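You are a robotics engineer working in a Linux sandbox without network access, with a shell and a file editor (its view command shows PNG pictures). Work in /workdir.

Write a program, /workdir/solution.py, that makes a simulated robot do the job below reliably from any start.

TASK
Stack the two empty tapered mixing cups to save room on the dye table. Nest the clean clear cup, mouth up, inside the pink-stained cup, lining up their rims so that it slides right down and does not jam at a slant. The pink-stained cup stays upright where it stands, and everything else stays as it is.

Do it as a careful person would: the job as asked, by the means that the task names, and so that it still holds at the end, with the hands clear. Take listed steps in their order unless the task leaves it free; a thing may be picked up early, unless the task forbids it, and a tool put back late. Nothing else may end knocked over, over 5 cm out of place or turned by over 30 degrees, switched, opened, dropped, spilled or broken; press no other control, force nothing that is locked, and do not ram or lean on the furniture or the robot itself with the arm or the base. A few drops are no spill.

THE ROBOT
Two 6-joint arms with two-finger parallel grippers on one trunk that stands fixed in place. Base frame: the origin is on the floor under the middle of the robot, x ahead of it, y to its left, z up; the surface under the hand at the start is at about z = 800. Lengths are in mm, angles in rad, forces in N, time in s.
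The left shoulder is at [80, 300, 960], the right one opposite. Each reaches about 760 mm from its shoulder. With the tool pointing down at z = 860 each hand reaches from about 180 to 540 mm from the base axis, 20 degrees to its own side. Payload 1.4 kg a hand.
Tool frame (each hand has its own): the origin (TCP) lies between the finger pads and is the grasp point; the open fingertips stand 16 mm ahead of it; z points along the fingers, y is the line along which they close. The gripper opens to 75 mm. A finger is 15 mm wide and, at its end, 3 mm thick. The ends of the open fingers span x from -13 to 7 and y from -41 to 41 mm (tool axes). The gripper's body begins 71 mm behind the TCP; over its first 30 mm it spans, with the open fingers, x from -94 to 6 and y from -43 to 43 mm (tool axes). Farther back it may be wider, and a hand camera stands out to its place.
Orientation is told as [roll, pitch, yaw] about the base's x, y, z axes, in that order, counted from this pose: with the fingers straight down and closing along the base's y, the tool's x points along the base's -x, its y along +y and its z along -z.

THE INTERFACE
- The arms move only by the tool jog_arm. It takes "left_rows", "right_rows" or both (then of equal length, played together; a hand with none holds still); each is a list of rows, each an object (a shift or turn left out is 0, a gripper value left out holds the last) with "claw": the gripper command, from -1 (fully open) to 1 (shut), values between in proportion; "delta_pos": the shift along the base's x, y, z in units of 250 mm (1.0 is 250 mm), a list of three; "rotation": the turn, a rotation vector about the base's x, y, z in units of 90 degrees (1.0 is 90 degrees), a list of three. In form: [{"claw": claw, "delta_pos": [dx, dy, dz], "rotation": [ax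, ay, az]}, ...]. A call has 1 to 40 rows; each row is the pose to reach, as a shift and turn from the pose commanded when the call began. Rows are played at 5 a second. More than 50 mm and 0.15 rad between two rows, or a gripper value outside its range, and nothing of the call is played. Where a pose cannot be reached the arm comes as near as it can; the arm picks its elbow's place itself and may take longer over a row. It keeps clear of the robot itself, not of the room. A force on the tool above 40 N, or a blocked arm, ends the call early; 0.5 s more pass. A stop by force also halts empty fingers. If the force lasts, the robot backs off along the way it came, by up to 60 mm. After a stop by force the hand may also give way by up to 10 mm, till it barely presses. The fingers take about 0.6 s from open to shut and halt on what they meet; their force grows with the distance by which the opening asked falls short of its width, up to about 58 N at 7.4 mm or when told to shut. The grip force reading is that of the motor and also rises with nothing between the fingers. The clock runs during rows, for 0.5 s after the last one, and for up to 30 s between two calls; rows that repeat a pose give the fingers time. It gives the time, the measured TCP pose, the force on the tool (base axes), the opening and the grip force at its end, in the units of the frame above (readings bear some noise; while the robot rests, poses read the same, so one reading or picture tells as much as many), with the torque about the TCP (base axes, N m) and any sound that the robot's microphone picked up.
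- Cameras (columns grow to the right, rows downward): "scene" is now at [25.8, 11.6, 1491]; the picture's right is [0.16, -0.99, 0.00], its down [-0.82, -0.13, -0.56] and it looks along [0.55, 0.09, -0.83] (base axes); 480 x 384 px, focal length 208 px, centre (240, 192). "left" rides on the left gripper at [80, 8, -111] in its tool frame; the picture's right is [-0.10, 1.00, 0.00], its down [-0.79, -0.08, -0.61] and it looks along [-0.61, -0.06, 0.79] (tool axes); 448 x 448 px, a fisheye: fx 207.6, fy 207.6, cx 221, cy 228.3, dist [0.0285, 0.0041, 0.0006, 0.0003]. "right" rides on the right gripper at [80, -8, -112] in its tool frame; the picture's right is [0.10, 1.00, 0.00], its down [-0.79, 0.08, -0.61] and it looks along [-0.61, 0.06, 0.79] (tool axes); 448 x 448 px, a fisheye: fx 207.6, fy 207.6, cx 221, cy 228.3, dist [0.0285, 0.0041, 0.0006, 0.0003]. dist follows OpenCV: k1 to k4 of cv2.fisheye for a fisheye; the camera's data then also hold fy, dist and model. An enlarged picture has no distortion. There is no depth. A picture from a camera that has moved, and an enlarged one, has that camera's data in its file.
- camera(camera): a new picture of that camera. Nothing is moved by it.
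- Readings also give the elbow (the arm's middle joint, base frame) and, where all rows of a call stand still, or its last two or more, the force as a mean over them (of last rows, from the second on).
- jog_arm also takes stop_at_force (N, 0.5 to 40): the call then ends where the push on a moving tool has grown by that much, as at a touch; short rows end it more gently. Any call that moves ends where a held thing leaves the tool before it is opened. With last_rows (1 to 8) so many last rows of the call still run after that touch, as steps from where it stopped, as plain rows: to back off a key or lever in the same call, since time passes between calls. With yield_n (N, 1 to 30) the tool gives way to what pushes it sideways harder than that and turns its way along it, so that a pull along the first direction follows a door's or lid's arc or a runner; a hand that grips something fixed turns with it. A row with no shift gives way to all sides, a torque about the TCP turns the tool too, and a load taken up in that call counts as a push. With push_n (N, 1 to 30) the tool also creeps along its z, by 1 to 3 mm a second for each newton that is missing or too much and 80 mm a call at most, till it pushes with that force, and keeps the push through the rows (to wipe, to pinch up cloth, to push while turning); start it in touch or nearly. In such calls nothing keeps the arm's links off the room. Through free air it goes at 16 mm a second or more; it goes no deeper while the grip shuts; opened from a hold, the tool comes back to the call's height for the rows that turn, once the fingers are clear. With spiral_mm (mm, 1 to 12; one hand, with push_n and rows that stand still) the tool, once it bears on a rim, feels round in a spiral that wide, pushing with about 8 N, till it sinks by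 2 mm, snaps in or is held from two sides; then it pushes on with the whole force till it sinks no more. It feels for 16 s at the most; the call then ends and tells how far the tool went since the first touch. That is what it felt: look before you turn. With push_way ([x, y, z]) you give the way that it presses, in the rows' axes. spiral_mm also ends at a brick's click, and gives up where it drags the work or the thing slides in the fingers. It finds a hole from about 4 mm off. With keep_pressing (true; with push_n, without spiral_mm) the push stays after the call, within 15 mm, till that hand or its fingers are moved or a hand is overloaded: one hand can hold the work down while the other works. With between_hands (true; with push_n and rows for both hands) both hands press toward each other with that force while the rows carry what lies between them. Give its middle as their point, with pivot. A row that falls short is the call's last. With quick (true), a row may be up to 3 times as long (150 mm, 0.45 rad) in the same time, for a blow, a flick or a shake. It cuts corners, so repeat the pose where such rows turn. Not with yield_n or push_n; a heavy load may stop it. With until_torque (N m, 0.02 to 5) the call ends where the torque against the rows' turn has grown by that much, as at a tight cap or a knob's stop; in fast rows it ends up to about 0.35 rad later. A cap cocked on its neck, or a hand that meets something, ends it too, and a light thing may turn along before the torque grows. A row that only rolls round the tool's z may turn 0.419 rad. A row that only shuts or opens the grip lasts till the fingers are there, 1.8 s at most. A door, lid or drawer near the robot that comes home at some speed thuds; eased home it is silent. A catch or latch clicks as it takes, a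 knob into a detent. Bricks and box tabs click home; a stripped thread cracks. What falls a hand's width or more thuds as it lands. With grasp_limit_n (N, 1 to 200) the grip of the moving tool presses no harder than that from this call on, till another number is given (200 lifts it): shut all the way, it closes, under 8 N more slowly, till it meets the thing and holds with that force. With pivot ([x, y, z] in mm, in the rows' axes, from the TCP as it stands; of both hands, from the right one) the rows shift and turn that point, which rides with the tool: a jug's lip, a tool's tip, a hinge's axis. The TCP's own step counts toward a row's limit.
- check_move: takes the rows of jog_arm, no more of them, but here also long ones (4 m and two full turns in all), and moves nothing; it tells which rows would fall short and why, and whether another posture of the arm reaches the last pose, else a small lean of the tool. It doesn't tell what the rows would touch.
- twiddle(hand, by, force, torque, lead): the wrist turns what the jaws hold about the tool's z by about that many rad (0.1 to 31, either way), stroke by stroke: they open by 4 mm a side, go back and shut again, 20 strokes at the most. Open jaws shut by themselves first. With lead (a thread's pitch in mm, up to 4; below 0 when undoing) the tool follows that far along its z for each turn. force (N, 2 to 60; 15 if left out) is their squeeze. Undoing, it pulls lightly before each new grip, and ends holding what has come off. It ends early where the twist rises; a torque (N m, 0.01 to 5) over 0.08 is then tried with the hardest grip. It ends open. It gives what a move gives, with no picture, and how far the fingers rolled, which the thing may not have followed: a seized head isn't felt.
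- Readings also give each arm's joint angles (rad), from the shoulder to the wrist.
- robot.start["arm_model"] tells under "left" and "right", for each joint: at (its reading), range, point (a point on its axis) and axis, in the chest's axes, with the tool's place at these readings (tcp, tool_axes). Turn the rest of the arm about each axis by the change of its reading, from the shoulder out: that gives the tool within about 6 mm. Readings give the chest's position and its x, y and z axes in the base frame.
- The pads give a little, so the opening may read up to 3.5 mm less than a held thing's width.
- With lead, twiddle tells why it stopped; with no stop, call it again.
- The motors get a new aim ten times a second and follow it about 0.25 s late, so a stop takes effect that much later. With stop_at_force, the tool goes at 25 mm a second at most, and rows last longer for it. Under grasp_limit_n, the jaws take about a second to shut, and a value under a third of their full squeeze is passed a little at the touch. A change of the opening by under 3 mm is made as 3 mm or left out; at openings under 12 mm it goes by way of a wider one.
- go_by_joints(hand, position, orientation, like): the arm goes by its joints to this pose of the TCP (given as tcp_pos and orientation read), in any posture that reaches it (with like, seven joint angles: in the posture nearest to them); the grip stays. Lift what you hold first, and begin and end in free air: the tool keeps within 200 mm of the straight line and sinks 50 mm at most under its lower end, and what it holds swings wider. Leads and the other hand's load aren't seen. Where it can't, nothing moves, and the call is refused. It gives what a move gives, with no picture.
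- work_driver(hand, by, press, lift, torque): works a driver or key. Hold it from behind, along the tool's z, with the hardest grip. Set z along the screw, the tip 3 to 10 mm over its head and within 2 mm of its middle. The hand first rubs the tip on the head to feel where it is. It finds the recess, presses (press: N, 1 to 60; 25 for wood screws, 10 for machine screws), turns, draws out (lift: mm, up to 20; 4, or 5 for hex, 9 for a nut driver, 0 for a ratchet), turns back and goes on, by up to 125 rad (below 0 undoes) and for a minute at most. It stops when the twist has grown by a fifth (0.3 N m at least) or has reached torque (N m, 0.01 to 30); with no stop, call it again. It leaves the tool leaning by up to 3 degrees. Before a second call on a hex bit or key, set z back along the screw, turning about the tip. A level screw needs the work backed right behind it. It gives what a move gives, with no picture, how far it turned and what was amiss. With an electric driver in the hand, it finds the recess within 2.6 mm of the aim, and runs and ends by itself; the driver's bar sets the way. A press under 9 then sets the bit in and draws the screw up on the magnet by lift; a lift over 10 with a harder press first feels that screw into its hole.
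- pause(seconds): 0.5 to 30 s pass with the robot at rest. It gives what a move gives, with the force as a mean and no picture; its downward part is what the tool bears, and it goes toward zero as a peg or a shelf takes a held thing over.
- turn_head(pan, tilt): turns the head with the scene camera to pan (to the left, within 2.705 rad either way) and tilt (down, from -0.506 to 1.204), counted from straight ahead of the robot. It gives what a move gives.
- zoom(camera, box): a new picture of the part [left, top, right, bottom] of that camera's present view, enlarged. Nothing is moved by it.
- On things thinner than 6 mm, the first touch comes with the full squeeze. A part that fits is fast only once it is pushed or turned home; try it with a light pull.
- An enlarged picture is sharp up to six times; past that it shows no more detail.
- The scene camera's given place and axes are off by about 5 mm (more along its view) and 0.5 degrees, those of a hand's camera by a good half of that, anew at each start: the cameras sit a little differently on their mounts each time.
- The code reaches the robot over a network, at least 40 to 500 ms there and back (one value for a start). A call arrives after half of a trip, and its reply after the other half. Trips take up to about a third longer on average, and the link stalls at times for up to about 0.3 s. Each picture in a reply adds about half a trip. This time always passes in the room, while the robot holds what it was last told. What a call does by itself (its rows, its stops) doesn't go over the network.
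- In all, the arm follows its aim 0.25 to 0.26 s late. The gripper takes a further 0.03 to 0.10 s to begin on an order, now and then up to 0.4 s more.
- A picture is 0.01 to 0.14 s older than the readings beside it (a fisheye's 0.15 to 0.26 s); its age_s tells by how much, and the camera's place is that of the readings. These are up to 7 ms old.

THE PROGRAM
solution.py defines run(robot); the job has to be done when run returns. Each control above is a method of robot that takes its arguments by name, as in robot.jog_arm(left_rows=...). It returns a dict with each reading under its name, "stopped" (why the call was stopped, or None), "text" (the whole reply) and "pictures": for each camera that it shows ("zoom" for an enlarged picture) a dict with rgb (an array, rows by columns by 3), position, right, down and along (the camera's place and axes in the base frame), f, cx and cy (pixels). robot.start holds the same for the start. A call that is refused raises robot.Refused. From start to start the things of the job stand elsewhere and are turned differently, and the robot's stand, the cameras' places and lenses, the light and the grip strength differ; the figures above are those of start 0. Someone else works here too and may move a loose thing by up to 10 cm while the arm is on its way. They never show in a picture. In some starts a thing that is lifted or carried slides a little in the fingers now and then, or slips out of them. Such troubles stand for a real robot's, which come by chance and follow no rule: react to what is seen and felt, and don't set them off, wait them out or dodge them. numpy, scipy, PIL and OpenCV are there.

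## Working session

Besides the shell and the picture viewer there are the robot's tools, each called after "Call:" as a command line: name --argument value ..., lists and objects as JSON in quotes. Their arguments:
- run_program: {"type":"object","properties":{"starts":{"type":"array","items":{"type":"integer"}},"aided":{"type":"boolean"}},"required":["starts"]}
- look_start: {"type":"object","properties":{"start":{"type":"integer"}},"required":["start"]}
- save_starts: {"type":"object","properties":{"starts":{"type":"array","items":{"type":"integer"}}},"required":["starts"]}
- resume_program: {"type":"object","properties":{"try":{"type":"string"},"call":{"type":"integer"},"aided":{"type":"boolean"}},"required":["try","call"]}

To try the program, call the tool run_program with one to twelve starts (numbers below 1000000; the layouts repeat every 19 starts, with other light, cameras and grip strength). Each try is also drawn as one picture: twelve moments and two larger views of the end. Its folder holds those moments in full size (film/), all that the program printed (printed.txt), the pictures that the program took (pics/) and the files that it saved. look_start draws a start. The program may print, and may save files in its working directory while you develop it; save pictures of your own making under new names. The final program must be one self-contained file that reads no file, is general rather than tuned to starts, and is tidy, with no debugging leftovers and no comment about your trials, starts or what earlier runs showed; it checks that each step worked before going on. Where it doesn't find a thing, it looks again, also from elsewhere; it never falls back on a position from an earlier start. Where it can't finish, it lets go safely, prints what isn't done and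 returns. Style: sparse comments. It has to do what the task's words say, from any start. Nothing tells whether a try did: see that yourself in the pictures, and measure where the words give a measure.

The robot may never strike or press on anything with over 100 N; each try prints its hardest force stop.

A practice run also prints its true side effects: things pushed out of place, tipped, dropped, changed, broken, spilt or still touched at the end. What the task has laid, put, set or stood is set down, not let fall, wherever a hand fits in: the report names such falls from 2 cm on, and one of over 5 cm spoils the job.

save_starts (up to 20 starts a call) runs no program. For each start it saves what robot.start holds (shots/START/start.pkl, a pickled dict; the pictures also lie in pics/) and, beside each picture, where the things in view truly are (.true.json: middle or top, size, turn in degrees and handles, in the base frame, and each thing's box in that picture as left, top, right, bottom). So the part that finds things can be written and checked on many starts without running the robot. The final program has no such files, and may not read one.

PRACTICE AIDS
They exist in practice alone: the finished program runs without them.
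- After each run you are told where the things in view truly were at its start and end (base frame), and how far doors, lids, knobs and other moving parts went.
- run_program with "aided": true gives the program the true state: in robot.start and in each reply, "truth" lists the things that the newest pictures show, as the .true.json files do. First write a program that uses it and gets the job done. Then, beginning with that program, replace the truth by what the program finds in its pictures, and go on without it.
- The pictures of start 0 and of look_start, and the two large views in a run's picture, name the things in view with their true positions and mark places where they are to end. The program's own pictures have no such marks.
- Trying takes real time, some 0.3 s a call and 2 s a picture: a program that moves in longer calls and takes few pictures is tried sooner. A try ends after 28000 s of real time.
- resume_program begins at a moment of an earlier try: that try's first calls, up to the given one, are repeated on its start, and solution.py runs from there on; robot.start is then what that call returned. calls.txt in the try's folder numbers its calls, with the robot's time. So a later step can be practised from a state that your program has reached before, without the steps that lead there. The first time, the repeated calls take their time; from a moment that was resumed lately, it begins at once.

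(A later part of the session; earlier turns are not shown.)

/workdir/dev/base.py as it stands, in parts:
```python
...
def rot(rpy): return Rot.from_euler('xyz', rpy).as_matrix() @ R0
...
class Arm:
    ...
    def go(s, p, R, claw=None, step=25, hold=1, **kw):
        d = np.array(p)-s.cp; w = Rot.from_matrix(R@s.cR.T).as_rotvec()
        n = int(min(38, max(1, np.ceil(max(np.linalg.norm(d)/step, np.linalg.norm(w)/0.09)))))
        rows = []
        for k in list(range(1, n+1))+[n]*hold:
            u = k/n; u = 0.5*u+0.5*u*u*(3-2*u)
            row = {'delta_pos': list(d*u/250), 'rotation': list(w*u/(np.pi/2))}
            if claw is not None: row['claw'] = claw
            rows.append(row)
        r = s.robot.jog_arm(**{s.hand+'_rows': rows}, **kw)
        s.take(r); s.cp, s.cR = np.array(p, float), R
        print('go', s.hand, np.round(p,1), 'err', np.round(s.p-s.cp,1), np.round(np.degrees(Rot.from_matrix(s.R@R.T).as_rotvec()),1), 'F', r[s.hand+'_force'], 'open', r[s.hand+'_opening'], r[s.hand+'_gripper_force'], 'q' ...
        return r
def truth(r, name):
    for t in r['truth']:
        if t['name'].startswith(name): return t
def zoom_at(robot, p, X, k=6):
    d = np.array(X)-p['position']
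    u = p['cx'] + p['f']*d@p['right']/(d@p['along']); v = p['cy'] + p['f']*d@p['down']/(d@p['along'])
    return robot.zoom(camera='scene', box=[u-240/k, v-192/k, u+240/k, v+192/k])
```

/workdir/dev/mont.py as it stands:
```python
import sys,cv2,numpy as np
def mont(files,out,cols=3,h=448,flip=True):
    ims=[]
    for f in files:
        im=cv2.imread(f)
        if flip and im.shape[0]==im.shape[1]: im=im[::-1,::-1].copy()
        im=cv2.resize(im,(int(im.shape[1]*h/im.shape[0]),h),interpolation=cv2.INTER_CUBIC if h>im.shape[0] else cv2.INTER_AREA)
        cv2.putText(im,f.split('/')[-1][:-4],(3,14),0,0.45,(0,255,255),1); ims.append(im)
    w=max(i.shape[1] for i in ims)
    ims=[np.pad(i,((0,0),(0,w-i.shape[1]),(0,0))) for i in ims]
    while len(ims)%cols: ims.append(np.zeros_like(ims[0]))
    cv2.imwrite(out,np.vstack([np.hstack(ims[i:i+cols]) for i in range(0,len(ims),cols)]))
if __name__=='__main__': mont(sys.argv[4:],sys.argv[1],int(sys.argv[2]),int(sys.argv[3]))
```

```bash
cd /workdir; head -32 runs/005_start0/printed.txt | cut -c1-600; python3 dev/mont.py /tmp/a.png 4 400 $(ls runs/005_start0/pics/*_left.png | sed -n 2,5p) $(ls runs/005_start0/pics/*_zoom.png | sed -n 1,4p)
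```

```text
go left [397.2 302.  955.4] err [-2.4 -0.6 -3.1] [ 0.   0.9 -0.1] F [1.2, 0.0, -1.1] open 75.1 0.0 q [-0.002, 0.429, 0.0, 1.414, 1.312, 1.578, -0.003] None t 1.4
go left [606.3 -59.8 930. ] err [-1.   2.9  3.6] [-0.2  0.4  0.3] F [-6.6, 4.2, 0.1] open 34.0 0.1 q [0.552, 0.848, 0.0, 1.136, 0.113, 1.485, 0.099] None t 5.7
    clear [587.0, -89.0, 840.0] 0 [800.0, 880.0] -42.0
    stained [652.0, 102.0, 841.0] 0 [800.0, 883.0] 152.0
go left [606.3 -59.8 876. ] err [ 1.5  1.3 10.8] [-0.6 -0.4  0.4] F [-0.7, -1.0, 0.8] open 34.0 0.1 q [0.552, 0.906, 0.0, 1.232, -0.059, 1.485, 0.098] None t 8.2
go left [604.7 -61.  865.2] err [ 2.8  1.2 11.4] [-0.7 -0.6  0.4] F [0.2, 1.4, 2.8] open 34.0 0.2 q [0.553, 0.922, 0.0, 1.248, -0.094, 1.487, 0.099] None t 9.2
    clear [587.0, -89.0, 840.0] 0 [800.0, 880.0] -42.0
    stained [652.0, 102.0, 841.0] 0 [800.0, 883.0] 152.0
go left [604.7 -61.  865.2] err [ 2.5 -0.9 11.7] [-0.9 -1.2  0. ] F [-2.8, 1.6, 1.7] open 9.5 22.0 q [0.557, 0.923, 0.0, 1.251, -0.108, 1.487, 0.096] None t 13.3
    clear [590.0, -83.0, 841.0] 2 [799.0, 883.0] -44.0
    stained [652.0, 102.0, 841.0] 0 [800.0, 883.0] 152.0
go left [606.3 -59.8 985. ] err [ -0.6   1.4 -50.9] [0.6 1.2 0.2] F [-4.0, 1.4, -1.0] open 0.0 15.6 q [0.553, 0.864, 0.0, 1.089, 0.162, 1.485, 0.094] stopped in row 7 (left hand): the held thing left the tool; the commanded pose is now the measured one t 16.1
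    clear [601.0, -63.0, 840.0] 0 [800.0, 880.0] -24.0
    stained [652.0, 102.0, 841.0] 0 [800.0, 883.0] 152.0
go left [661.2 135.8 985. ] err [ -0.3  -0.4 -59.1] [0.4 2.  0. ] F [4.7, -2.2, -0.7] open 0.0 16.1 q [0.237, 0.744, 0.0, 1.326, 0.056, 1.485, 0.093] None t 20.2
go left [ 661.5  136.1 1044.1] err [ -0.1  -0.2 -60.9] [ 0.5  2.1 -0. ] F [-1.5, -0.2, -1.5] open 0.0 15.9 q [0.237, 0.707, 0.0, 1.155, 0.265, 1.485, 0.093] None t 21.6
go left [ 661.4  136.  1045.9] err [  0.4  -0.2 -60.7] [0.5 2.  0. ] F [-1.3, 0.2, -1.8] open 0.0 15.9 q [0.237, 0.707, 0.0, 1.15, 0.271, 1.484, 0.093] None t 22.7
    clear [601.0, -63.0, 840.0] 0 [800.0, 880.0] -24.0
    stained [652.0, 102.0, 841.0] 0 [800.0, 883.0] 152.0
go left [661.2 135.8 945. ] err [ -0.2   1.3 -41.2] [0.  0.7 0. ] F [-0.1, 0.7, 1.1] open 0.0 15.9 q [0.234, 0.761, 0.0, 1.407, -0.065, 1.482, 0.093] None t 27.4
go left [661.4 134.4 986.2] err [ -4.4   4.4 -66.8] [0.5 2.9 0. ] F [1.4, -1.1, -2.2] open 0.0 15.4 q [0.234, 0.74, 0.0, 1.349, 0.054, 1.482, 0.093] None t 28.6
go left [ 665.7  131.4 1011.8] err [ -1.7   3.7 -61.1] [0.4 2.2 0.1] F [0.1, -0.2, -2.3] open 0.0 15.9 q [0.237, 0.737, 0.0, 1.236, 0.159, 1.485, 0.093] None t 29.8
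    clear [601.0, -63.0, 840.0] 0 [800.0, 880.0] -24.0
    stained [652.0, 102.0, 841.0] 0 [800.0, 883.0] 152.0
go left [661.2 135.8 903. ] err [  2.1   0.2 -40.1] [0.  0.5 0. ] F [-0.3, 0.0, 2.6] open 0.0 15.7 q [0.236, 0.836, 0.0, 1.45, -0.187, 1.485, 0.093] None t 34.9
go left [659.1 135.5 943.1] err [ -4.    2.1 -61.6] [0.5 2.3 0.2] F [-0.1, 1.0, -2.8] open 0.0 16.3 q [0.236, 0.784, 0.0, 1.438, -0.087, 1.485, 0.093] None t 36.2
go left [665.3 133.7 964.6] err [ -3.9   2.6 -61.2] [0.5 2.1 0.1] F [1.9, -0.5, -3.2] open 0.0 16.2 q [0.236, 0.775, 0.0, 1.363, -0.007, 1.485, 0.093] None t 37.2
    clear [601.0, -63.0, 840.0] 0 [800.0, 880.0] -24.0
    stained [654.0, 112.0, 841.0] 0 [800.0, 883.0] 152.0
go left [665.3 133.7 964.6] err [ -3.8   2.6 -61. ] [0.5 2.1 0.1] F [-0.5, 0.1, -1.5] open 22.1 0.1 q [0.236, 0.775, 0.0, 1.363, -0.007, 1.484, 0.093] None t 39.7
    clear [601.0, -63.0, 840.0] 0 [800.0, 880.0] -24.0
    stained [656.0, 115.0, 841.0] 0 [800.0, 883.0] 152.0
```

View /tmp/a.png

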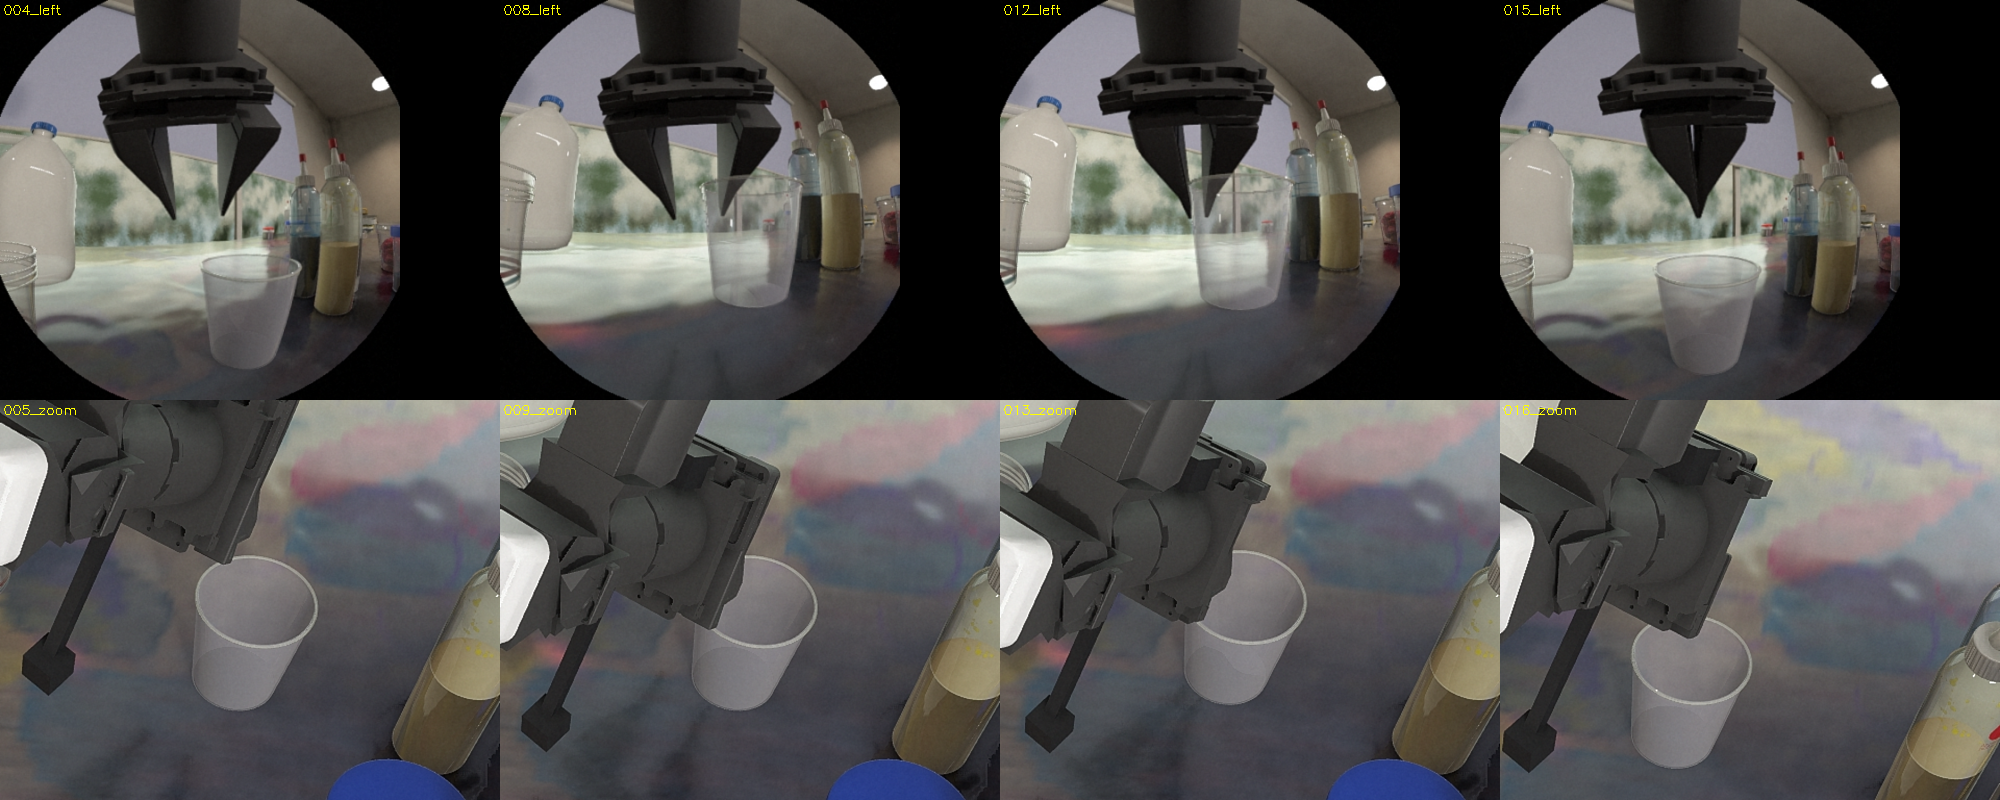

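```bash
cd /workdir; head -15 runs/005_start0/calls.txt; cat > dev/e4.py <<'E'
def cups(r):
    for n in ('clear', ):
        t = truth(r, n)
        if t: print('   ', n, t['centre'], t['tilt'], t['foot_top_z'], t['yaw'])
def run(robot):
    r = robot.pause(seconds=0.5)
    L = Arm(robot, 'left', r)
    for i in range(8):
        r = L.go(L.cp+[0,0,12], L.cR, step=6)
        cups(robot.zoom(camera='left', box=[100,100,300,300]))
        if r['stopped']: break
E
cat dev/base.py dev/e4.py > solution.py
```

```text
1 1.4 s jog_arm
2 5.7 s jog_arm
3 5.8 s camera
4 6.1 s zoom
5 8.2 s jog_arm
6 9.2 s jog_arm
7 9.3 s camera
8 9.6 s zoom
9 13.3 s jog_arm
10 13.5 s camera
11 13.7 s zoom
12 16.1 s jog_arm
13 16.3 s camera
14 16.5 s zoom
15 20.2 s jog_arm
```

Call:
resume_program --try "005_start0" --call 11 --aided true

```text
start 0: the program ran to its end; ended at 27 s after 17 calls; force stops 0; side effects: cup is still touched; picture: runs/006_start0/film.png
truly, at the start (base frame, mm): clear mixing cup middle [587.0, -89.0, 840.0], turned -42.0 degrees; stained mixing cup middle [652.0, 102.0, 841.0], turned 152.0 degrees; jar lid middle [401.0, -250.0, 888.0], turned -90.0 degrees; white cotton square middle [464.0, 282.0, 801.0], its own corners [[330.0, 403.0, 802.0], [338.0, 166.0, 801.0], [581.0, 169.0, 801.0], [574.0, 406.0, 802.0]], 100% lying open; lemon yellow dye jar middle [401.0, -250.0, 846.0], turned -90.0 degrees; jar lid middle [449.0, -317.0, 888.0], turned -90.0 degrees; turquoise dye jar middle [449.0, -317.0, 846.0], turned -90.0 degrees; jar lid middle [427.0, -168.0, 888.0], turned -90.0 degrees; fuchsia dye jar middle [427.0, -168.0, 846.0], turned -90.0 degrees; round dye tub middle [446.0, -451.0, 846.0], turned -80.0 degrees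; pink cloth bundle middle [446.0, -452.0, 834.0]; fuchsia dye bottle middle [556.0, -286.0, 885.0], turned -90.0 degrees; yellow dye bottle middle [552.0, -217.0, 885.0], turned -90.0 degrees; nozzle cap middle [556.0, -286.0, 982.0], turned -90.0 degrees; nozzle cap middle [552.0, -217.0, 982.0], turned -90.0 degrees; turquoise dye bottle middle [610.0, -245.0, 885.0], turned -90.0 degrees
truly, at the end (base frame, mm): clear mixing cup middle [596.0, -91.0, 899.0], turned -28.0 degrees; stained mixing cup middle [652.0, 102.0, 841.0], turned 152.0 degrees; jar lid middle [401.0, -250.0, 888.0], turned -90.0 degrees; lemon yellow dye jar middle [401.0, -250.0, 846.0], turned -90.0 degrees; jar lid middle [449.0, -317.0, 888.0], turned -90.0 degrees; turquoise dye jar middle [449.0, -317.0, 846.0], turned -90.0 degrees; nozzle cap middle [552.0, -217.0, 982.0], turned -90.0 degrees; yellow dye bottle middle [552.0, -217.0, 885.0], turned -90.0 degrees; jar lid middle [427.0, -168.0, 888.0], turned -90.0 degrees; fuchsia dye jar middle [427.0, -168.0, 846.0], turned -90.0 degrees; nozzle cap middle [610.0, -245.0, 982.0], turned -90.0 degrees; turquoise dye bottle middle [610.0, -245.0, 885.0], turned -90.0 degrees; red nozzle tip middle [610.0, -245.0, 1003.0], turned -90.0 degrees; round dye tub middle [446.0, -451.0, 846.0], turned -80.0 degrees; pink cloth bundle middle [446.0, -452.0, 834.0]; nozzle cap middle [556.0, -286.0, 982.0], turned -90.0 degrees
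go left [607.4 -62.  889.1] err [ -0.6   0.4 -11.7] [ 0.2  0.3 -0.1] F [-0.6, 0.7, -0.9] open 9.5 22.1 q [0.557, 0.922, 0.0, 1.246, -0.094, 1.487, 0.096] None t 16.1
    clear [589.0, -82.0, 841.0] 2 [800.0, 882.0] -45.0
go left [607.4 -62.  901.1] err [ -4.    2.7 -23.7] [1.1 1.8 0. ] F [0.0, 0.2, -2.8] open 9.5 22.8 q [0.557, 0.915, 0.0, 1.237, -0.049, 1.487, 0.096] None t 17.6
    clear [585.0, -79.0, 840.0] 0 [800.0, 880.0] -45.0
go left [607.4 -62.  913.1] err [ -5.1   3.5 -28.8] [ 1.6  2.6 -0.1] F [0.7, -0.2, -3.8] open 8.2 15.4 q [0.557, 0.908, 0.0, 1.211, 0.002, 1.487, 0.096] None t 19.1
    clear [587.0, -81.0, 844.0] 3 [801.0, 887.0] -40.0
go left [607.4 -62.  925.1] err [ -3.4   2.8 -29.1] [1.6 2.5 0. ] F [0.8, -0.2, -2.9] open 8.2 14.9 q [0.557, 0.899, 0.0, 1.18, 0.038, 1.487, 0.094] None t 20.6
    clear [588.0, -82.0, 856.0] 3 [813.0, 899.0] -40.0
go left [607.4 -62.  937.1] err [ -3.5   2.3 -27.5] [1.5 2.4 0. ] F [4.6, -2.8, -2.1] open 8.2 15.3 q [0.557, 0.883, 0.0, 1.152, 0.08, 1.487, 0.094] None t 22.0
    clear [589.0, -83.0, 869.0] 3 [826.0, 912.0] -40.0
go left [607.4 -62.  949.1] err [ -5.    3.1 -28.2] [ 1.6  2.6 -0.1] F [5.0, -2.0, -2.8] open 8.2 14.7 q [0.557, 0.866, 0.0, 1.138, 0.115, 1.487, 0.094] None t 23.5
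    clear [587.0, -82.0, 881.0] 3 [838.0, 924.0] -40.0
go left [607.4 -62.  961.1] err [ -3.5   3.3 -27.2] [1.6 2.5 0. ] F [-5.9, 3.3, -3.7] open 4.8 18.6 q [0.555, 0.86, 0.0, 1.094, 0.162, 1.487, 0.096] None t 25.5
    clear [596.0, -90.0, 888.0] 9 [842.0, 933.0] -28.0
go left [607.4 -62.  973.1] err [ -3.2   2.9 -27.2] [1.6 2.6 0. ] F [1.1, -0.4, -2.3] open 4.8 19.4 q [0.555, 0.855, 0.0, 1.054, 0.209, 1.487, 0.094] None t 26.9
    clear [596.0, -91.0, 899.0] 9 [853.0, 945.0] -28.0
```

```bash
cd /workdir; ls runs/006_start0/pics/ | grep png | tr '\n' ' '; python3 dev/mont.py /tmp/a.png 4 448 $(ls runs/006_start0/pics/*_zoom.png | sed -n '1p;3p;6p;7p')
```

```text
014_zoom.png 017_zoom.png 019_zoom.png 022_zoom.png 024_zoom.png 026_zoom.png 028_zoom.png 031_zoom.png 033_zoom.png 
```

View /tmp/a.png

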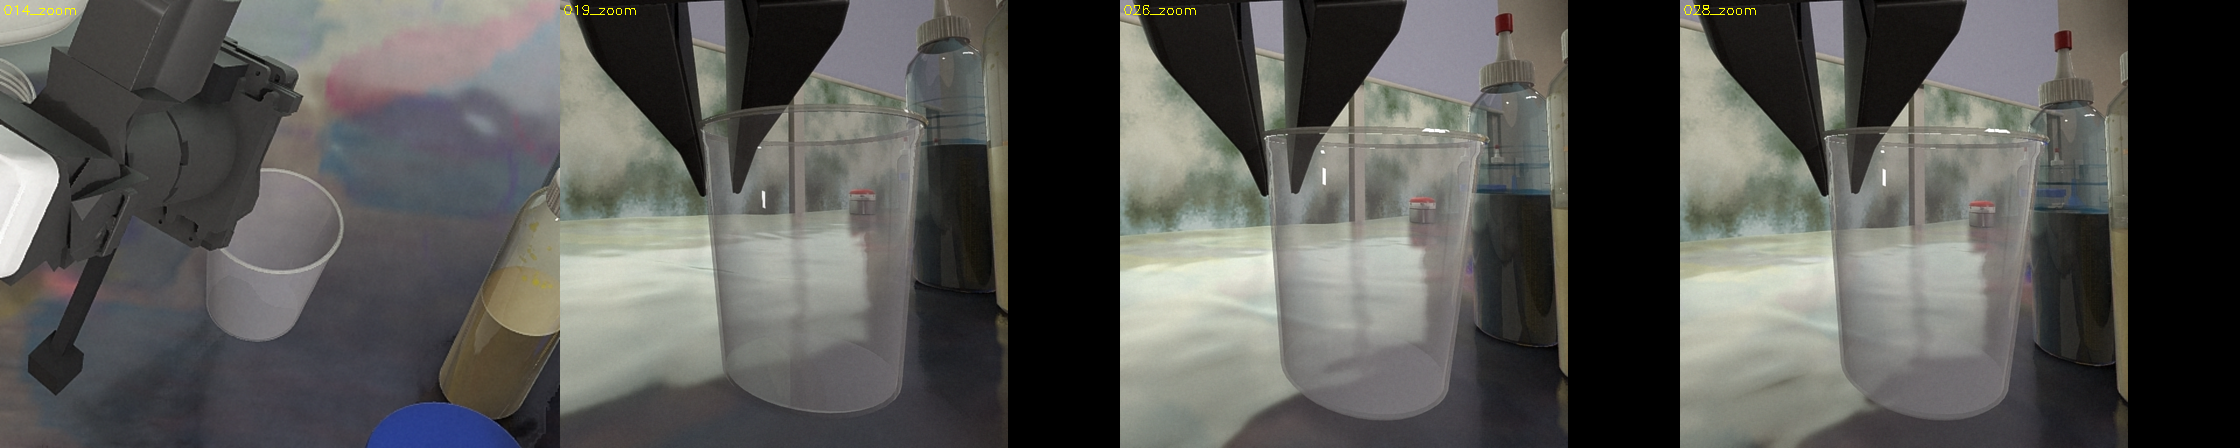

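```bash
cd /workdir; cat > dev/e4.py <<'E'
def cups(r):
    for n in ('clear', ):
        t = truth(r, n)
        if t: print('   ', n, t['centre'], t['tilt'], t['foot_top_z'], t['yaw'])
def run(robot):
    r = robot.pause(seconds=0.5)
    L = Arm(robot, 'left', r)
    L.go(L.cp+[0,0,27], L.cR, step=10)
    L.go(L.cp, L.cR, claw=0.6, hold=3)
    L.go(L.cp, L.cR, claw=1, hold=5)
    cups(robot.zoom(camera='left', box=[100,100,300,300]))
    for i in range(7):
        r = L.go(L.cp+[0,0,18], L.cR, step=6)
        cups(robot.zoom(camera='left', box=[100,100,300,300]))
        if r['stopped']: break
E
cat dev/base.py dev/e4.py > solution.py
```

```text
(no output)
```

Call:
resume_program --try "005_start0" --call 8 --aided true

```text
start 0: the program ran to its end; ended at 28 s after 19 calls; force stops 0; side effects: cup is still touched; picture: runs/007_start0/film.png
truly, at the start (base frame, mm): clear mixing cup middle [587.0, -89.0, 840.0], turned -42.0 degrees; stained mixing cup middle [652.0, 102.0, 841.0], turned 152.0 degrees; jar lid middle [401.0, -250.0, 888.0], turned -90.0 degrees; white cotton square middle [464.0, 282.0, 801.0], its own corners [[330.0, 403.0, 802.0], [338.0, 166.0, 801.0], [581.0, 169.0, 801.0], [574.0, 406.0, 802.0]], 100% lying open; lemon yellow dye jar middle [401.0, -250.0, 846.0], turned -90.0 degrees; jar lid middle [449.0, -317.0, 888.0], turned -90.0 degrees; turquoise dye jar middle [449.0, -317.0, 846.0], turned -90.0 degrees; jar lid middle [427.0, -168.0, 888.0], turned -90.0 degrees; fuchsia dye jar middle [427.0, -168.0, 846.0], turned -90.0 degrees; round dye tub middle [446.0, -451.0, 846.0], turned -80.0 degrees; pink cloth bundle middle [446.0, -452.0, 834.0]; fuchsia dye bottle middle [556.0, -286.0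, 885.0], turned -90.0 degrees; yellow dye bottle middle [552.0, -217.0, 885.0], turned -90.0 degrees; nozzle cap middle [556.0, -286.0, 982.0], turned -90.0 degrees; nozzle cap middle [552.0, -217.0, 982.0], turned -90.0 degrees; turquoise dye bottle middle [610.0, -245.0, 885.0], turned -90.0 degrees
truly, at the end (base frame, mm): clear mixing cup middle [593.0, -88.0, 980.0], turned -41.0 degrees; stained mixing cup middle [652.0, 102.0, 841.0], turned 152.0 degrees; jar lid middle [401.0, -250.0, 888.0], turned -90.0 degrees; lemon yellow dye jar middle [401.0, -250.0, 846.0], turned -90.0 degrees; jar lid middle [449.0, -317.0, 888.0], turned -90.0 degrees; turquoise dye jar middle [449.0, -317.0, 846.0], turned -90.0 degrees; nozzle cap middle [552.0, -217.0, 982.0], turned -90.0 degrees; jar lid middle [427.0, -168.0, 888.0], turned -90.0 degrees; fuchsia dye jar middle [427.0, -168.0, 846.0], turned -90.0 degrees; red nozzle tip middle [610.0, -245.0, 1003.0], turned -90.0 degrees; nozzle cap middle [610.0, -245.0, 982.0], turned -90.0 degrees; round dye tub middle [446.0, -451.0, 846.0], turned -80.0 degrees; pink cloth bundle middle [446.0, -452.0, 834.0]; yellow dye bottle middle [552.0, -217.0, 885.0], turned -90.0 degrees; turquoise dye bottle middle [610.0, -245.0, 885.0], turned -90.0 degrees; nozzle cap middle [556.0, -286.0, 982.0], turned -90.0 degrees
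go left [607.3 -59.9 903.5] err [ -4.7   3.1 -27.8] [ 1.2  2.  -0. ] F [0.7, 0.2, -2.8] open 34.0 0.0 q [0.553, 0.915, 0.0, 1.234, -0.033, 1.487, 0.098] None t 12.2
go left [607.3 -59.9 903.5] err [ -4.5   2.4 -25.9] [ 1.2  1.7 -0. ] F [2.3, -1.5, -2.4] open 15.0 0.0 q [0.555, 0.915, 0.0, 1.232, -0.033, 1.487, 0.096] None t 13.8
go left [607.3 -59.9 903.5] err [ -3.9  -0.9 -21.6] [ 1.   1.5 -0.2] F [2.1, -0.8, -2.0] open 7.1 57.4 q [0.559, 0.913, 0.0, 1.22, -0.028, 1.489, 0.098] None t 16.3
    clear [589.0, -84.0, 843.0] 6 [798.0, 887.0] -43.0
go left [607.3 -59.9 921.5] err [ -4.6   0.3 -27.6] [ 1.4  2.  -0.1] F [1.2, -1.2, -2.0] open 7.1 57.9 q [0.559, 0.899, 0.0, 1.187, 0.033, 1.489, 0.098] None t 18.0
    clear [588.0, -83.0, 854.0] 5 [810.0, 898.0] -43.0
go left [607.3 -59.9 939.5] err [ -3.9  -0.2 -27.6] [ 1.3  1.8 -0.1] F [1.4, 0.2, -2.6] open 7.1 57.8 q [0.557, 0.88, 0.0, 1.152, 0.084, 1.489, 0.098] None t 19.6
    clear [589.0, -84.0, 873.0] 5 [828.0, 917.0] -43.0
go left [607.3 -59.9 957.5] err [ -3.3   0.1 -26.2] [ 1.3  1.8 -0.1] F [-0.4, 1.0, -2.8] open 6.8 57.9 q [0.557, 0.864, 0.0, 1.101, 0.15, 1.487, 0.098] None t 21.3
    clear [592.0, -87.0, 891.0] 8 [845.0, 938.0] -41.0
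go left [607.3 -59.9 975.5] err [ -3.2   0.6 -25.8] [ 1.2  1.7 -0.1] F [2.5, -1.2, -1.6] open 6.5 58.0 q [0.557, 0.85, 0.0, 1.056, 0.208, 1.487, 0.098] None t 23.0
    clear [592.0, -87.0, 910.0] 8 [864.0, 956.0] -41.0
go left [607.3 -59.9 993.5] err [ -3.   -0.5 -26.1] [ 1.2  1.7 -0.1] F [0.1, 1.2, -3.3] open 6.5 58.0 q [0.557, 0.848, 0.0, 0.988, 0.278, 1.487, 0.096] None t 24.6
    clear [592.0, -87.0, 928.0] 8 [881.0, 974.0] -41.0
go left [ 607.3  -59.9 1011.5] err [ -2.2  -1.  -19.6] [ 1.   1.3 -0.2] F [-2.2, 1.4, -2.6] open 6.5 57.4 q [0.557, 0.846, 0.0, 0.899, 0.358, 1.487, 0.096] None t 26.3
    clear [594.0, -88.0, 952.0] 9 [906.0, 999.0] -41.0
go left [ 607.3  -59.9 1029.5] err [ -3.8  -0.2 -11.9] [ 0.7  0.9 -0.3] F [-12.2, 7.5, -4.6] open 6.5 58.2 q [0.557, 0.846, 0.0, 0.805, 0.443, 1.487, 0.096] None t 27.9
    clear [593.0, -88.0, 980.0] 9 [932.0, 1027.0] -41.0
```

```bash
cd /workdir; cat >> dev/base.py <<'E'
class Chain:
    def __init__(s, model, chest):
        keep = [i for i, a in enumerate(model['axis']) if np.any(a)]
        s.keep = keep
        s.at = np.array(model['at'])[keep]; s.point = np.array(model['point'])[keep]+chest
        s.axis = np.array(model['axis'], float)[keep]; s.axis /= np.linalg.norm(s.axis, axis=1)[:, None]
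        s.range = np.array(model['range'])[keep]
        s.tcp = np.array(model['tcp'])+chest; s.axes = Rot.from_matrix(np.array(model['tool_axes']).T).as_matrix()
    def fk(s, q):
        Q = Rot.from_rotvec(s.axis*(q-s.at)[:, None]).as_matrix()
        R = np.eye(3); t = np.zeros(3); A = []; P = []
        for Qi, p, a in zip(Q, s.point, s.axis):
            A.append(R@a); P.append(R@p+t)
            t = R@(p-Qi@p)+t; R = R@Qi
        p = R@s.tcp+t; A = np.array(A)
        return p, R@s.axes, np.vstack([np.cross(A, p-np.array(P)).T, 200*A.T])
    def ik(s, p, R, q):
        q = np.array(q, float)
        for _ in range(60):
            p1, R1, J = s.fk(q)
            e = np.r_[p-p1, 200*Rot.from_matrix(R@R1.T).as_rotvec()]
            if np.linalg.norm(e) < 0.02: break
            dq = np.linalg.solve(J.T@J+25*np.eye(6), J.T@e)
            q = np.clip(q+dq*min(1, 0.3/np.abs(dq).max()), s.range[:, 0], s.range[:, 1])
        return q, np.linalg.norm(e)
def project(pic, X):
    d = np.asarray(X, float)-pic['position']
    x, y, z = d@pic['right'], d@pic['down'], d@pic['along']
    if 'dist' in pic:
        r = np.hypot(x, y)+1e-9; a = np.arctan2(r, z); k = pic['dist']
        s = a*(1+k[0]*a**2+k[1]*a**4+k[2]*a**6+k[3]*a**8)/r
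    else: s = 1/z
    return np.stack([pic['cx']+pic['f']*x*s, pic['cy']+pic.get('fy', pic['f'])*y*s], -1)
E
cat > dev/e5.py <<'E'
import pickle
def run(robot):
    s = robot.start; sc = s['pictures']['scene']
    c = np.array(truth(s, 'clear')['centre']); t = np.array(truth(s, 'stained')['centre'])
    L = Arm(robot, 'left'); log = []; pics = []
    def rec(tag, r):
        pics.append(dict(tag=tag, pic=list(r['pictures'].values())[0], p=L.p, R=L.R, q=L.r['left_joint angles'], opening=L.r['left_opening'], truth=r['truth']))
        return pics[-1]['pic']
    def go(P, R, **k):
        r = L.go(P, R, **k); log.append(dict(cp=L.cp, cR=L.cR, p=L.p, R=L.R, q=r['left_joint angles'], F=r['left_force'], k=k))
    rec('wide', zoom_at(robot, sc, [570,0,860], 2.5))
    rec('clear', zoom_at(robot, sc, c, 6)); rec('stained', zoom_at(robot, sc, t, 6))
    go(L.cp+[0,0,70], L.cR)
    for name, X in (('clear', c), ('stained', t)):
        yaw = np.arctan2(X[1]-300, X[0]-60); u = np.array([np.cos(yaw), np.sin(yaw), 0])
        for pitch, back, z in [(58, 0, 995), (58, 0, 950), (58, 0, 915)]:
            R = rot([0, -np.radians(pitch), yaw]); P = X-back*u; P[2] = z
            go(P, R, step=20)
            if z == 995: full = rec('full_'+name, robot.camera(camera='left'))
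            cam = dict(full); cam['position'] = L.p+L.R@[80,8,-111]
            for k, a in zip(('right','down','along'), ([-0.10,1,0],[-0.79,-0.08,-0.61],[-0.61,-0.06,0.79])): cam[k] = L.R@a
            a = project(cam, [[X[0],X[1],790], L.p if z < 960 else [X[0],X[1],900]]); m = a.mean(0); h = max(np.abs(a[0]-a[1]).max()/2+25, 80)
            m = np.clip(m, h, 448-h)
            rec('hand_'+name, robot.zoom(camera='left', box=[m[0]-h, m[1]-h, m[0]+h, m[1]+h]))
        P[2] = 995; go(P, R, step=15)
    rng = np.random.default_rng(int(abs(c[0])))
    for i in range(14):
        go(P+[0,0,-20]+rng.uniform(-25,25,3)-25*u, R@Rot.from_rotvec(rng.uniform(-.06,.06,3)).as_matrix(), step=[6,15][i%2])
    pickle.dump(dict(log=log, pics=pics, start={k: v for k, v in s.items()}), open('data.pkl', 'wb'))
E
cat dev/base.py dev/e5.py | sed "s/^        print('go'/        0 and print('go'/" > solution.py
python3 - <<'E'
import sys; sys.path.insert(0,'dev')
from base import *
import pickle
d=pickle.load(open('shots/0/start.pkl','rb')); ch=Chain(d['arm_model']['left'],np.array([0,0,960.]))
for p in [0,20,30,40,45,50,55,60,65,70,80,90]:
    out=[]
    for z in (840,880,980):
        R=rot([0,-np.radians(p),0]); q=ch.at; ok=[]
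        for r in range(250,800,5):
            q1,e=ch.ik(np.array([60+r,300,z]),R,q)
            if e<0.5: ok.append(r); q=q1
            elif ok: break
        out.append((min(ok),max(ok)) if ok else None)
    print(p,out)
E
```

```text
0 [(250, 475), (250, 460), (250, 380)]
20 [(250, 560), (250, 550), (250, 505)]
30 [(250, 605), (250, 595), (250, 550)]
40 [(250, 645), (250, 640), (250, 600)]
45 [(250, 665), (250, 660), (250, 625)]
50 [(250, 685), (250, 680), (250, 645)]
55 [(260, 705), (250, 695), (250, 670)]
60 [(285, 720), (250, 715), (250, 690)]
65 [(305, 735), (280, 730), (250, 710)]
70 [(320, 745), (305, 745), (250, 725)]
80 [(430, 760), (340, 765), (250, 755)]
90 [(535, 770), (495, 775), (320, 770)]
```

Call:
run_program --starts '[1,6,12,14]' --aided true

```text
start 1: the program ran to its end; ended at 45 s after 34 calls; force stops 0; side effects: none; picture: runs/008_start1/film.png
truly, at the start (base frame, mm): clear mixing cup middle [535.0, -111.0, 840.0], turned -117.0 degrees; stained mixing cup middle [617.0, 25.0, 841.0], turned -145.0 degrees; white cotton square middle [464.0, 282.0, 801.0], its own corners [[330.0, 403.0, 802.0], [338.0, 166.0, 801.0], [581.0, 169.0, 801.0], [574.0, 406.0, 802.0]], 100% lying open; jar lid middle [401.0, -250.0, 888.0], turned -90.0 degrees; lemon yellow dye jar middle [401.0, -250.0, 846.0], turned -90.0 degrees; jar lid middle [449.0, -317.0, 888.0], turned -90.0 degrees; turquoise dye jar middle [449.0, -317.0, 846.0], turned -90.0 degrees; jar lid middle [427.0, -168.0, 888.0], turned -90.0 degrees; fuchsia dye jar middle [427.0, -168.0, 846.0], turned -90.0 degrees; round dye tub middle [446.0, -451.0, 846.0], turned -80.0 degrees; pink cloth bundle middle [446.0, -452.0, 834.0]; fuchsia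 dye bottle middle [556.0, -286.0, 885.0], turned -90.0 degrees; yellow dye bottle middle [552.0, -217.0, 885.0], turned -90.0 degrees; nozzle cap middle [556.0, -286.0, 982.0], turned -90.0 degrees; nozzle cap middle [552.0, -217.0, 982.0], turned -90.0 degrees; turquoise dye bottle middle [610.0, -245.0, 885.0], turned -90.0 degrees
truly, at the end (base frame, mm): clear mixing cup middle [535.0, -111.0, 840.0], turned -117.0 degrees; stained mixing cup middle [617.0, 25.0, 841.0], turned -145.0 degrees; jar lid middle [401.0, -250.0, 888.0], turned -90.0 degrees; lemon yellow dye jar middle [401.0, -250.0, 846.0], turned -90.0 degrees; jar lid middle [449.0, -317.0, 888.0], turned -90.0 degrees; turquoise dye jar middle [449.0, -317.0, 846.0], turned -90.0 degrees; jar lid middle [427.0, -168.0, 888.0], turned -90.0 degrees; fuchsia dye jar middle [427.0, -168.0, 846.0], turned -90.0 degrees; round dye tub middle [446.0, -451.0, 846.0], turned -80.0 degrees; pink cloth bundle middle [446.0, -452.0, 834.0]; nozzle cap middle [552.0, -217.0, 982.0], turned -90.0 degrees; fuchsia dye bottle middle [556.0, -286.0, 885.0], turned -90.0 degrees; red nozzle tip middle [552.0, -217.0, 1003.0], turned -90.0 degrees; yellow dye bottle middle [552.0, -217.0, 885.0], turned -90.0 degrees; water jug middle [839.0, 142.0, 929.0], turned -68.0 degrees; nozzle cap middle [556.0, -286.0, 982.0], turned -90.0 degrees

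start 6: the program ran to its end; ended at 43 s after 34 calls; force stops 0; side effects: none; picture: runs/008_start6/film.png
truly, at the start (base frame, mm): clear mixing cup middle [515.0, 19.0, 840.0], turned -5.0 degrees; stained mixing cup middle [611.0, 133.0, 841.0], turned -29.0 degrees; white cotton square middle [464.0, 332.0, 801.0], its own corners [[330.0, 453.0, 802.0], [338.0, 216.0, 801.0], [581.0, 219.0, 801.0], [574.0, 456.0, 802.0]], 100% lying open; jar lid middle [401.0, -200.0, 888.0], turned -90.0 degrees; lemon yellow dye jar middle [401.0, -200.0, 846.0], turned -90.0 degrees; jar lid middle [449.0, -267.0, 888.0], turned -90.0 degrees; turquoise dye jar middle [449.0, -267.0, 846.0], turned -90.0 degrees; round dye tub middle [446.0, -401.0, 846.0], turned -80.0 degrees; pink cloth bundle middle [446.0, -402.0, 834.0]; jar lid middle [427.0, -118.0, 888.0], turned -90.0 degrees; fuchsia dye jar middle [427.0, -118.0, 846.0], turned -90.0 degrees; fuchsia dye bottle middle [556.0, -236.0, 885.0], turned -90.0 degrees; nozzle cap middle [556.0, -236.0, 982.0], turned -90.0 degrees; yellow dye bottle middle [552.0, -167.0, 885.0], turned -90.0 degrees; nozzle cap middle [552.0, -167.0, 982.0], turned -90.0 degrees; red nozzle tip middle [552.0, -167.0, 1003.0], turned -90.0 degrees
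truly, at the end (base frame, mm): clear mixing cup middle [515.0, 19.0, 840.0], turned -5.0 degrees; stained mixing cup middle [611.0, 133.0, 841.0], turned -29.0 degrees; jar lid middle [401.0, -200.0, 888.0], turned -90.0 degrees; lemon yellow dye jar middle [401.0, -200.0, 846.0], turned -90.0 degrees; jar lid middle [449.0, -267.0, 888.0], turned -90.0 degrees; turquoise dye jar middle [449.0, -267.0, 846.0], turned -90.0 degrees; round dye tub middle [446.0, -401.0, 846.0], turned -80.0 degrees; pink cloth bundle middle [446.0, -402.0, 834.0]; jar lid middle [427.0, -118.0, 888.0], turned -90.0 degrees; fuchsia dye jar middle [427.0, -118.0, 846.0], turned -90.0 degrees; fuchsia dye bottle middle [556.0, -236.0, 885.0], turned -90.0 degrees; jug cap middle [848.0, 169.0, 1055.0], turned -68.0 degrees; nozzle cap middle [556.0, -236.0, 982.0], turned -90.0 degrees; water jug middle [839.0, 192.0, 929.0], turned -68.0 degrees; yellow dye bottle middle [552.0, -167.0, 885.0], turned -90.0 degrees; red nozzle tip middle [556.0, -236.0, 1003.0], turned -90.0 degrees

start 12: the program ran to its end; ended at 45 s after 34 calls; force stops 0; side effects: none; picture: runs/008_start12/film.png
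truly, at the start (base frame, mm): clear mixing cup middle [640.0, -21.0, 840.0], turned 90.0 degrees; stained mixing cup middle [717.0, 127.0, 841.0], turned -98.0 degrees; jar lid middle [499.0, -267.0, 888.0], turned -90.0 degrees; jar lid middle [451.0, -200.0, 888.0], turned -90.0 degrees; turquoise dye jar middle [499.0, -267.0, 846.0], turned -90.0 degrees; lemon yellow dye jar middle [451.0, -200.0, 846.0], turned -90.0 degrees; white cotton square middle [514.0, 332.0, 801.0], its own corners [[380.0, 453.0, 802.0], [388.0, 216.0, 801.0], [631.0, 219.0, 801.0], [624.0, 456.0, 802.0]], 100% lying open; round dye tub middle [496.0, -401.0, 846.0], turned -80.0 degrees; pink cloth bundle middle [496.0, -402.0, 834.0]; jar lid middle [477.0, -118.0, 888.0], turned -90.0 degrees; fuchsia dye jar middle [477.0, -118.0, 846.0], turned -90.0 degrees; fuchsia dye bottle middle [606.0, -236.0, 885.0], turned -90.0 degrees; nozzle cap middle [606.0, -236.0, 982.0], turned -90.0 degrees; yellow dye bottle middle [602.0, -167.0, 885.0], turned -90.0 degrees; nozzle cap middle [602.0, -167.0, 982.0], turned -90.0 degrees; red nozzle tip middle [602.0, -167.0, 1003.0], turned -90.0 degrees
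truly, at the end (base frame, mm): clear mixing cup middle [640.0, -21.0, 840.0], turned 90.0 degrees; stained mixing cup middle [717.0, 127.0, 841.0], turned -98.0 degrees; jar lid middle [499.0, -267.0, 888.0], turned -90.0 degrees; jar lid middle [451.0, -200.0, 888.0], turned -90.0 degrees; turquoise dye jar middle [499.0, -267.0, 846.0], turned -90.0 degrees; lemon yellow dye jar middle [451.0, -200.0, 846.0], turned -90.0 degrees; round dye tub middle [496.0, -401.0, 846.0], turned -80.0 degrees; pink cloth bundle middle [496.0, -402.0, 834.0]; jar lid middle [477.0, -118.0, 888.0], turned -90.0 degrees; water jug middle [889.0, 192.0, 929.0], turned -68.0 degrees; fuchsia dye jar middle [477.0, -118.0, 846.0], turned -90.0 degrees; fuchsia dye bottle middle [606.0, -236.0, 885.0], turned -90.0 degrees; jug cap middle [898.0, 169.0, 1055.0], turned -68.0 degrees; nozzle cap middle [606.0, -236.0, 982.0], turned -90.0 degrees; yellow dye bottle middle [602.0, -167.0, 885.0], turned -90.0 degrees; nozzle cap middle [602.0, -167.0, 982.0], turned -90.0 degrees

start 14: the program ran to its end; ended at 47 s after 34 calls; force stops 0; side effects: none; picture: runs/008_start14/film.png
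truly, at the start (base frame, mm): clear mixing cup middle [571.0, -151.0, 840.0], turned -109.0 degrees; stained mixing cup middle [640.0, -49.0, 841.0], turned -86.0 degrees; jar lid middle [401.0, -300.0, 888.0], turned -90.0 degrees; lemon yellow dye jar middle [401.0, -300.0, 846.0], turned -90.0 degrees; white cotton square middle [464.0, 232.0, 801.0], its own corners [[330.0, 353.0, 802.0], [338.0, 116.0, 801.0], [581.0, 119.0, 801.0], [574.0, 356.0, 802.0]], 100% lying open; jar lid middle [427.0, -218.0, 888.0], turned -90.0 degrees; fuchsia dye jar middle [427.0, -218.0, 846.0], turned -90.0 degrees; turquoise dye jar middle [449.0, -367.0, 846.0], turned -90.0 degrees; yellow dye bottle middle [552.0, -267.0, 885.0], turned -90.0 degrees; round dye tub middle [446.0, -501.0, 846.0], turned -80.0 degrees; pink cloth bundle middle [446.0, -502.0, 834.0]; fuchsia dye bottle middle [556.0, -336.0, 885.0], turned -90.0 degrees; nozzle cap middle [552.0, -267.0, 982.0], turned -90.0 degrees; nozzle cap middle [556.0, -336.0, 982.0], turned -90.0 degrees; red nozzle tip middle [556.0, -336.0, 1003.0], turned -90.0 degrees; turquoise dye bottle middle [610.0, -295.0, 885.0], turned -90.0 degrees
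truly, at the end (base frame, mm): clear mixing cup middle [571.0, -151.0, 840.0], turned -109.0 degrees; stained mixing cup middle [640.0, -49.0, 841.0], turned -86.0 degrees; jar lid middle [401.0, -300.0, 888.0], turned -90.0 degrees; lemon yellow dye jar middle [401.0, -300.0, 846.0], turned -90.0 degrees; jar lid middle [427.0, -218.0, 888.0], turned -90.0 degrees; fuchsia dye jar middle [427.0, -218.0, 846.0], turned -90.0 degrees; jar lid middle [449.0, -367.0, 888.0], turned -90.0 degrees; turquoise dye jar middle [449.0, -367.0, 846.0], turned -90.0 degrees; water jug middle [839.0, 92.0, 929.0], turned -68.0 degrees; nozzle cap middle [552.0, -267.0, 982.0], turned -90.0 degrees; round dye tub middle [446.0, -501.0, 846.0], turned -80.0 degrees; yellow dye bottle middle [552.0, -267.0, 885.0], turned -90.0 degrees; pink cloth bundle middle [446.0, -502.0, 834.0]; red nozzle tip middle [552.0, -267.0, 1003.0], turned -90.0 degrees; fuchsia dye bottle middle [556.0, -336.0, 885.0], turned -90.0 degrees; jug cap middle [848.0, 69.0, 1055.0], turned -68.0 degrees
```

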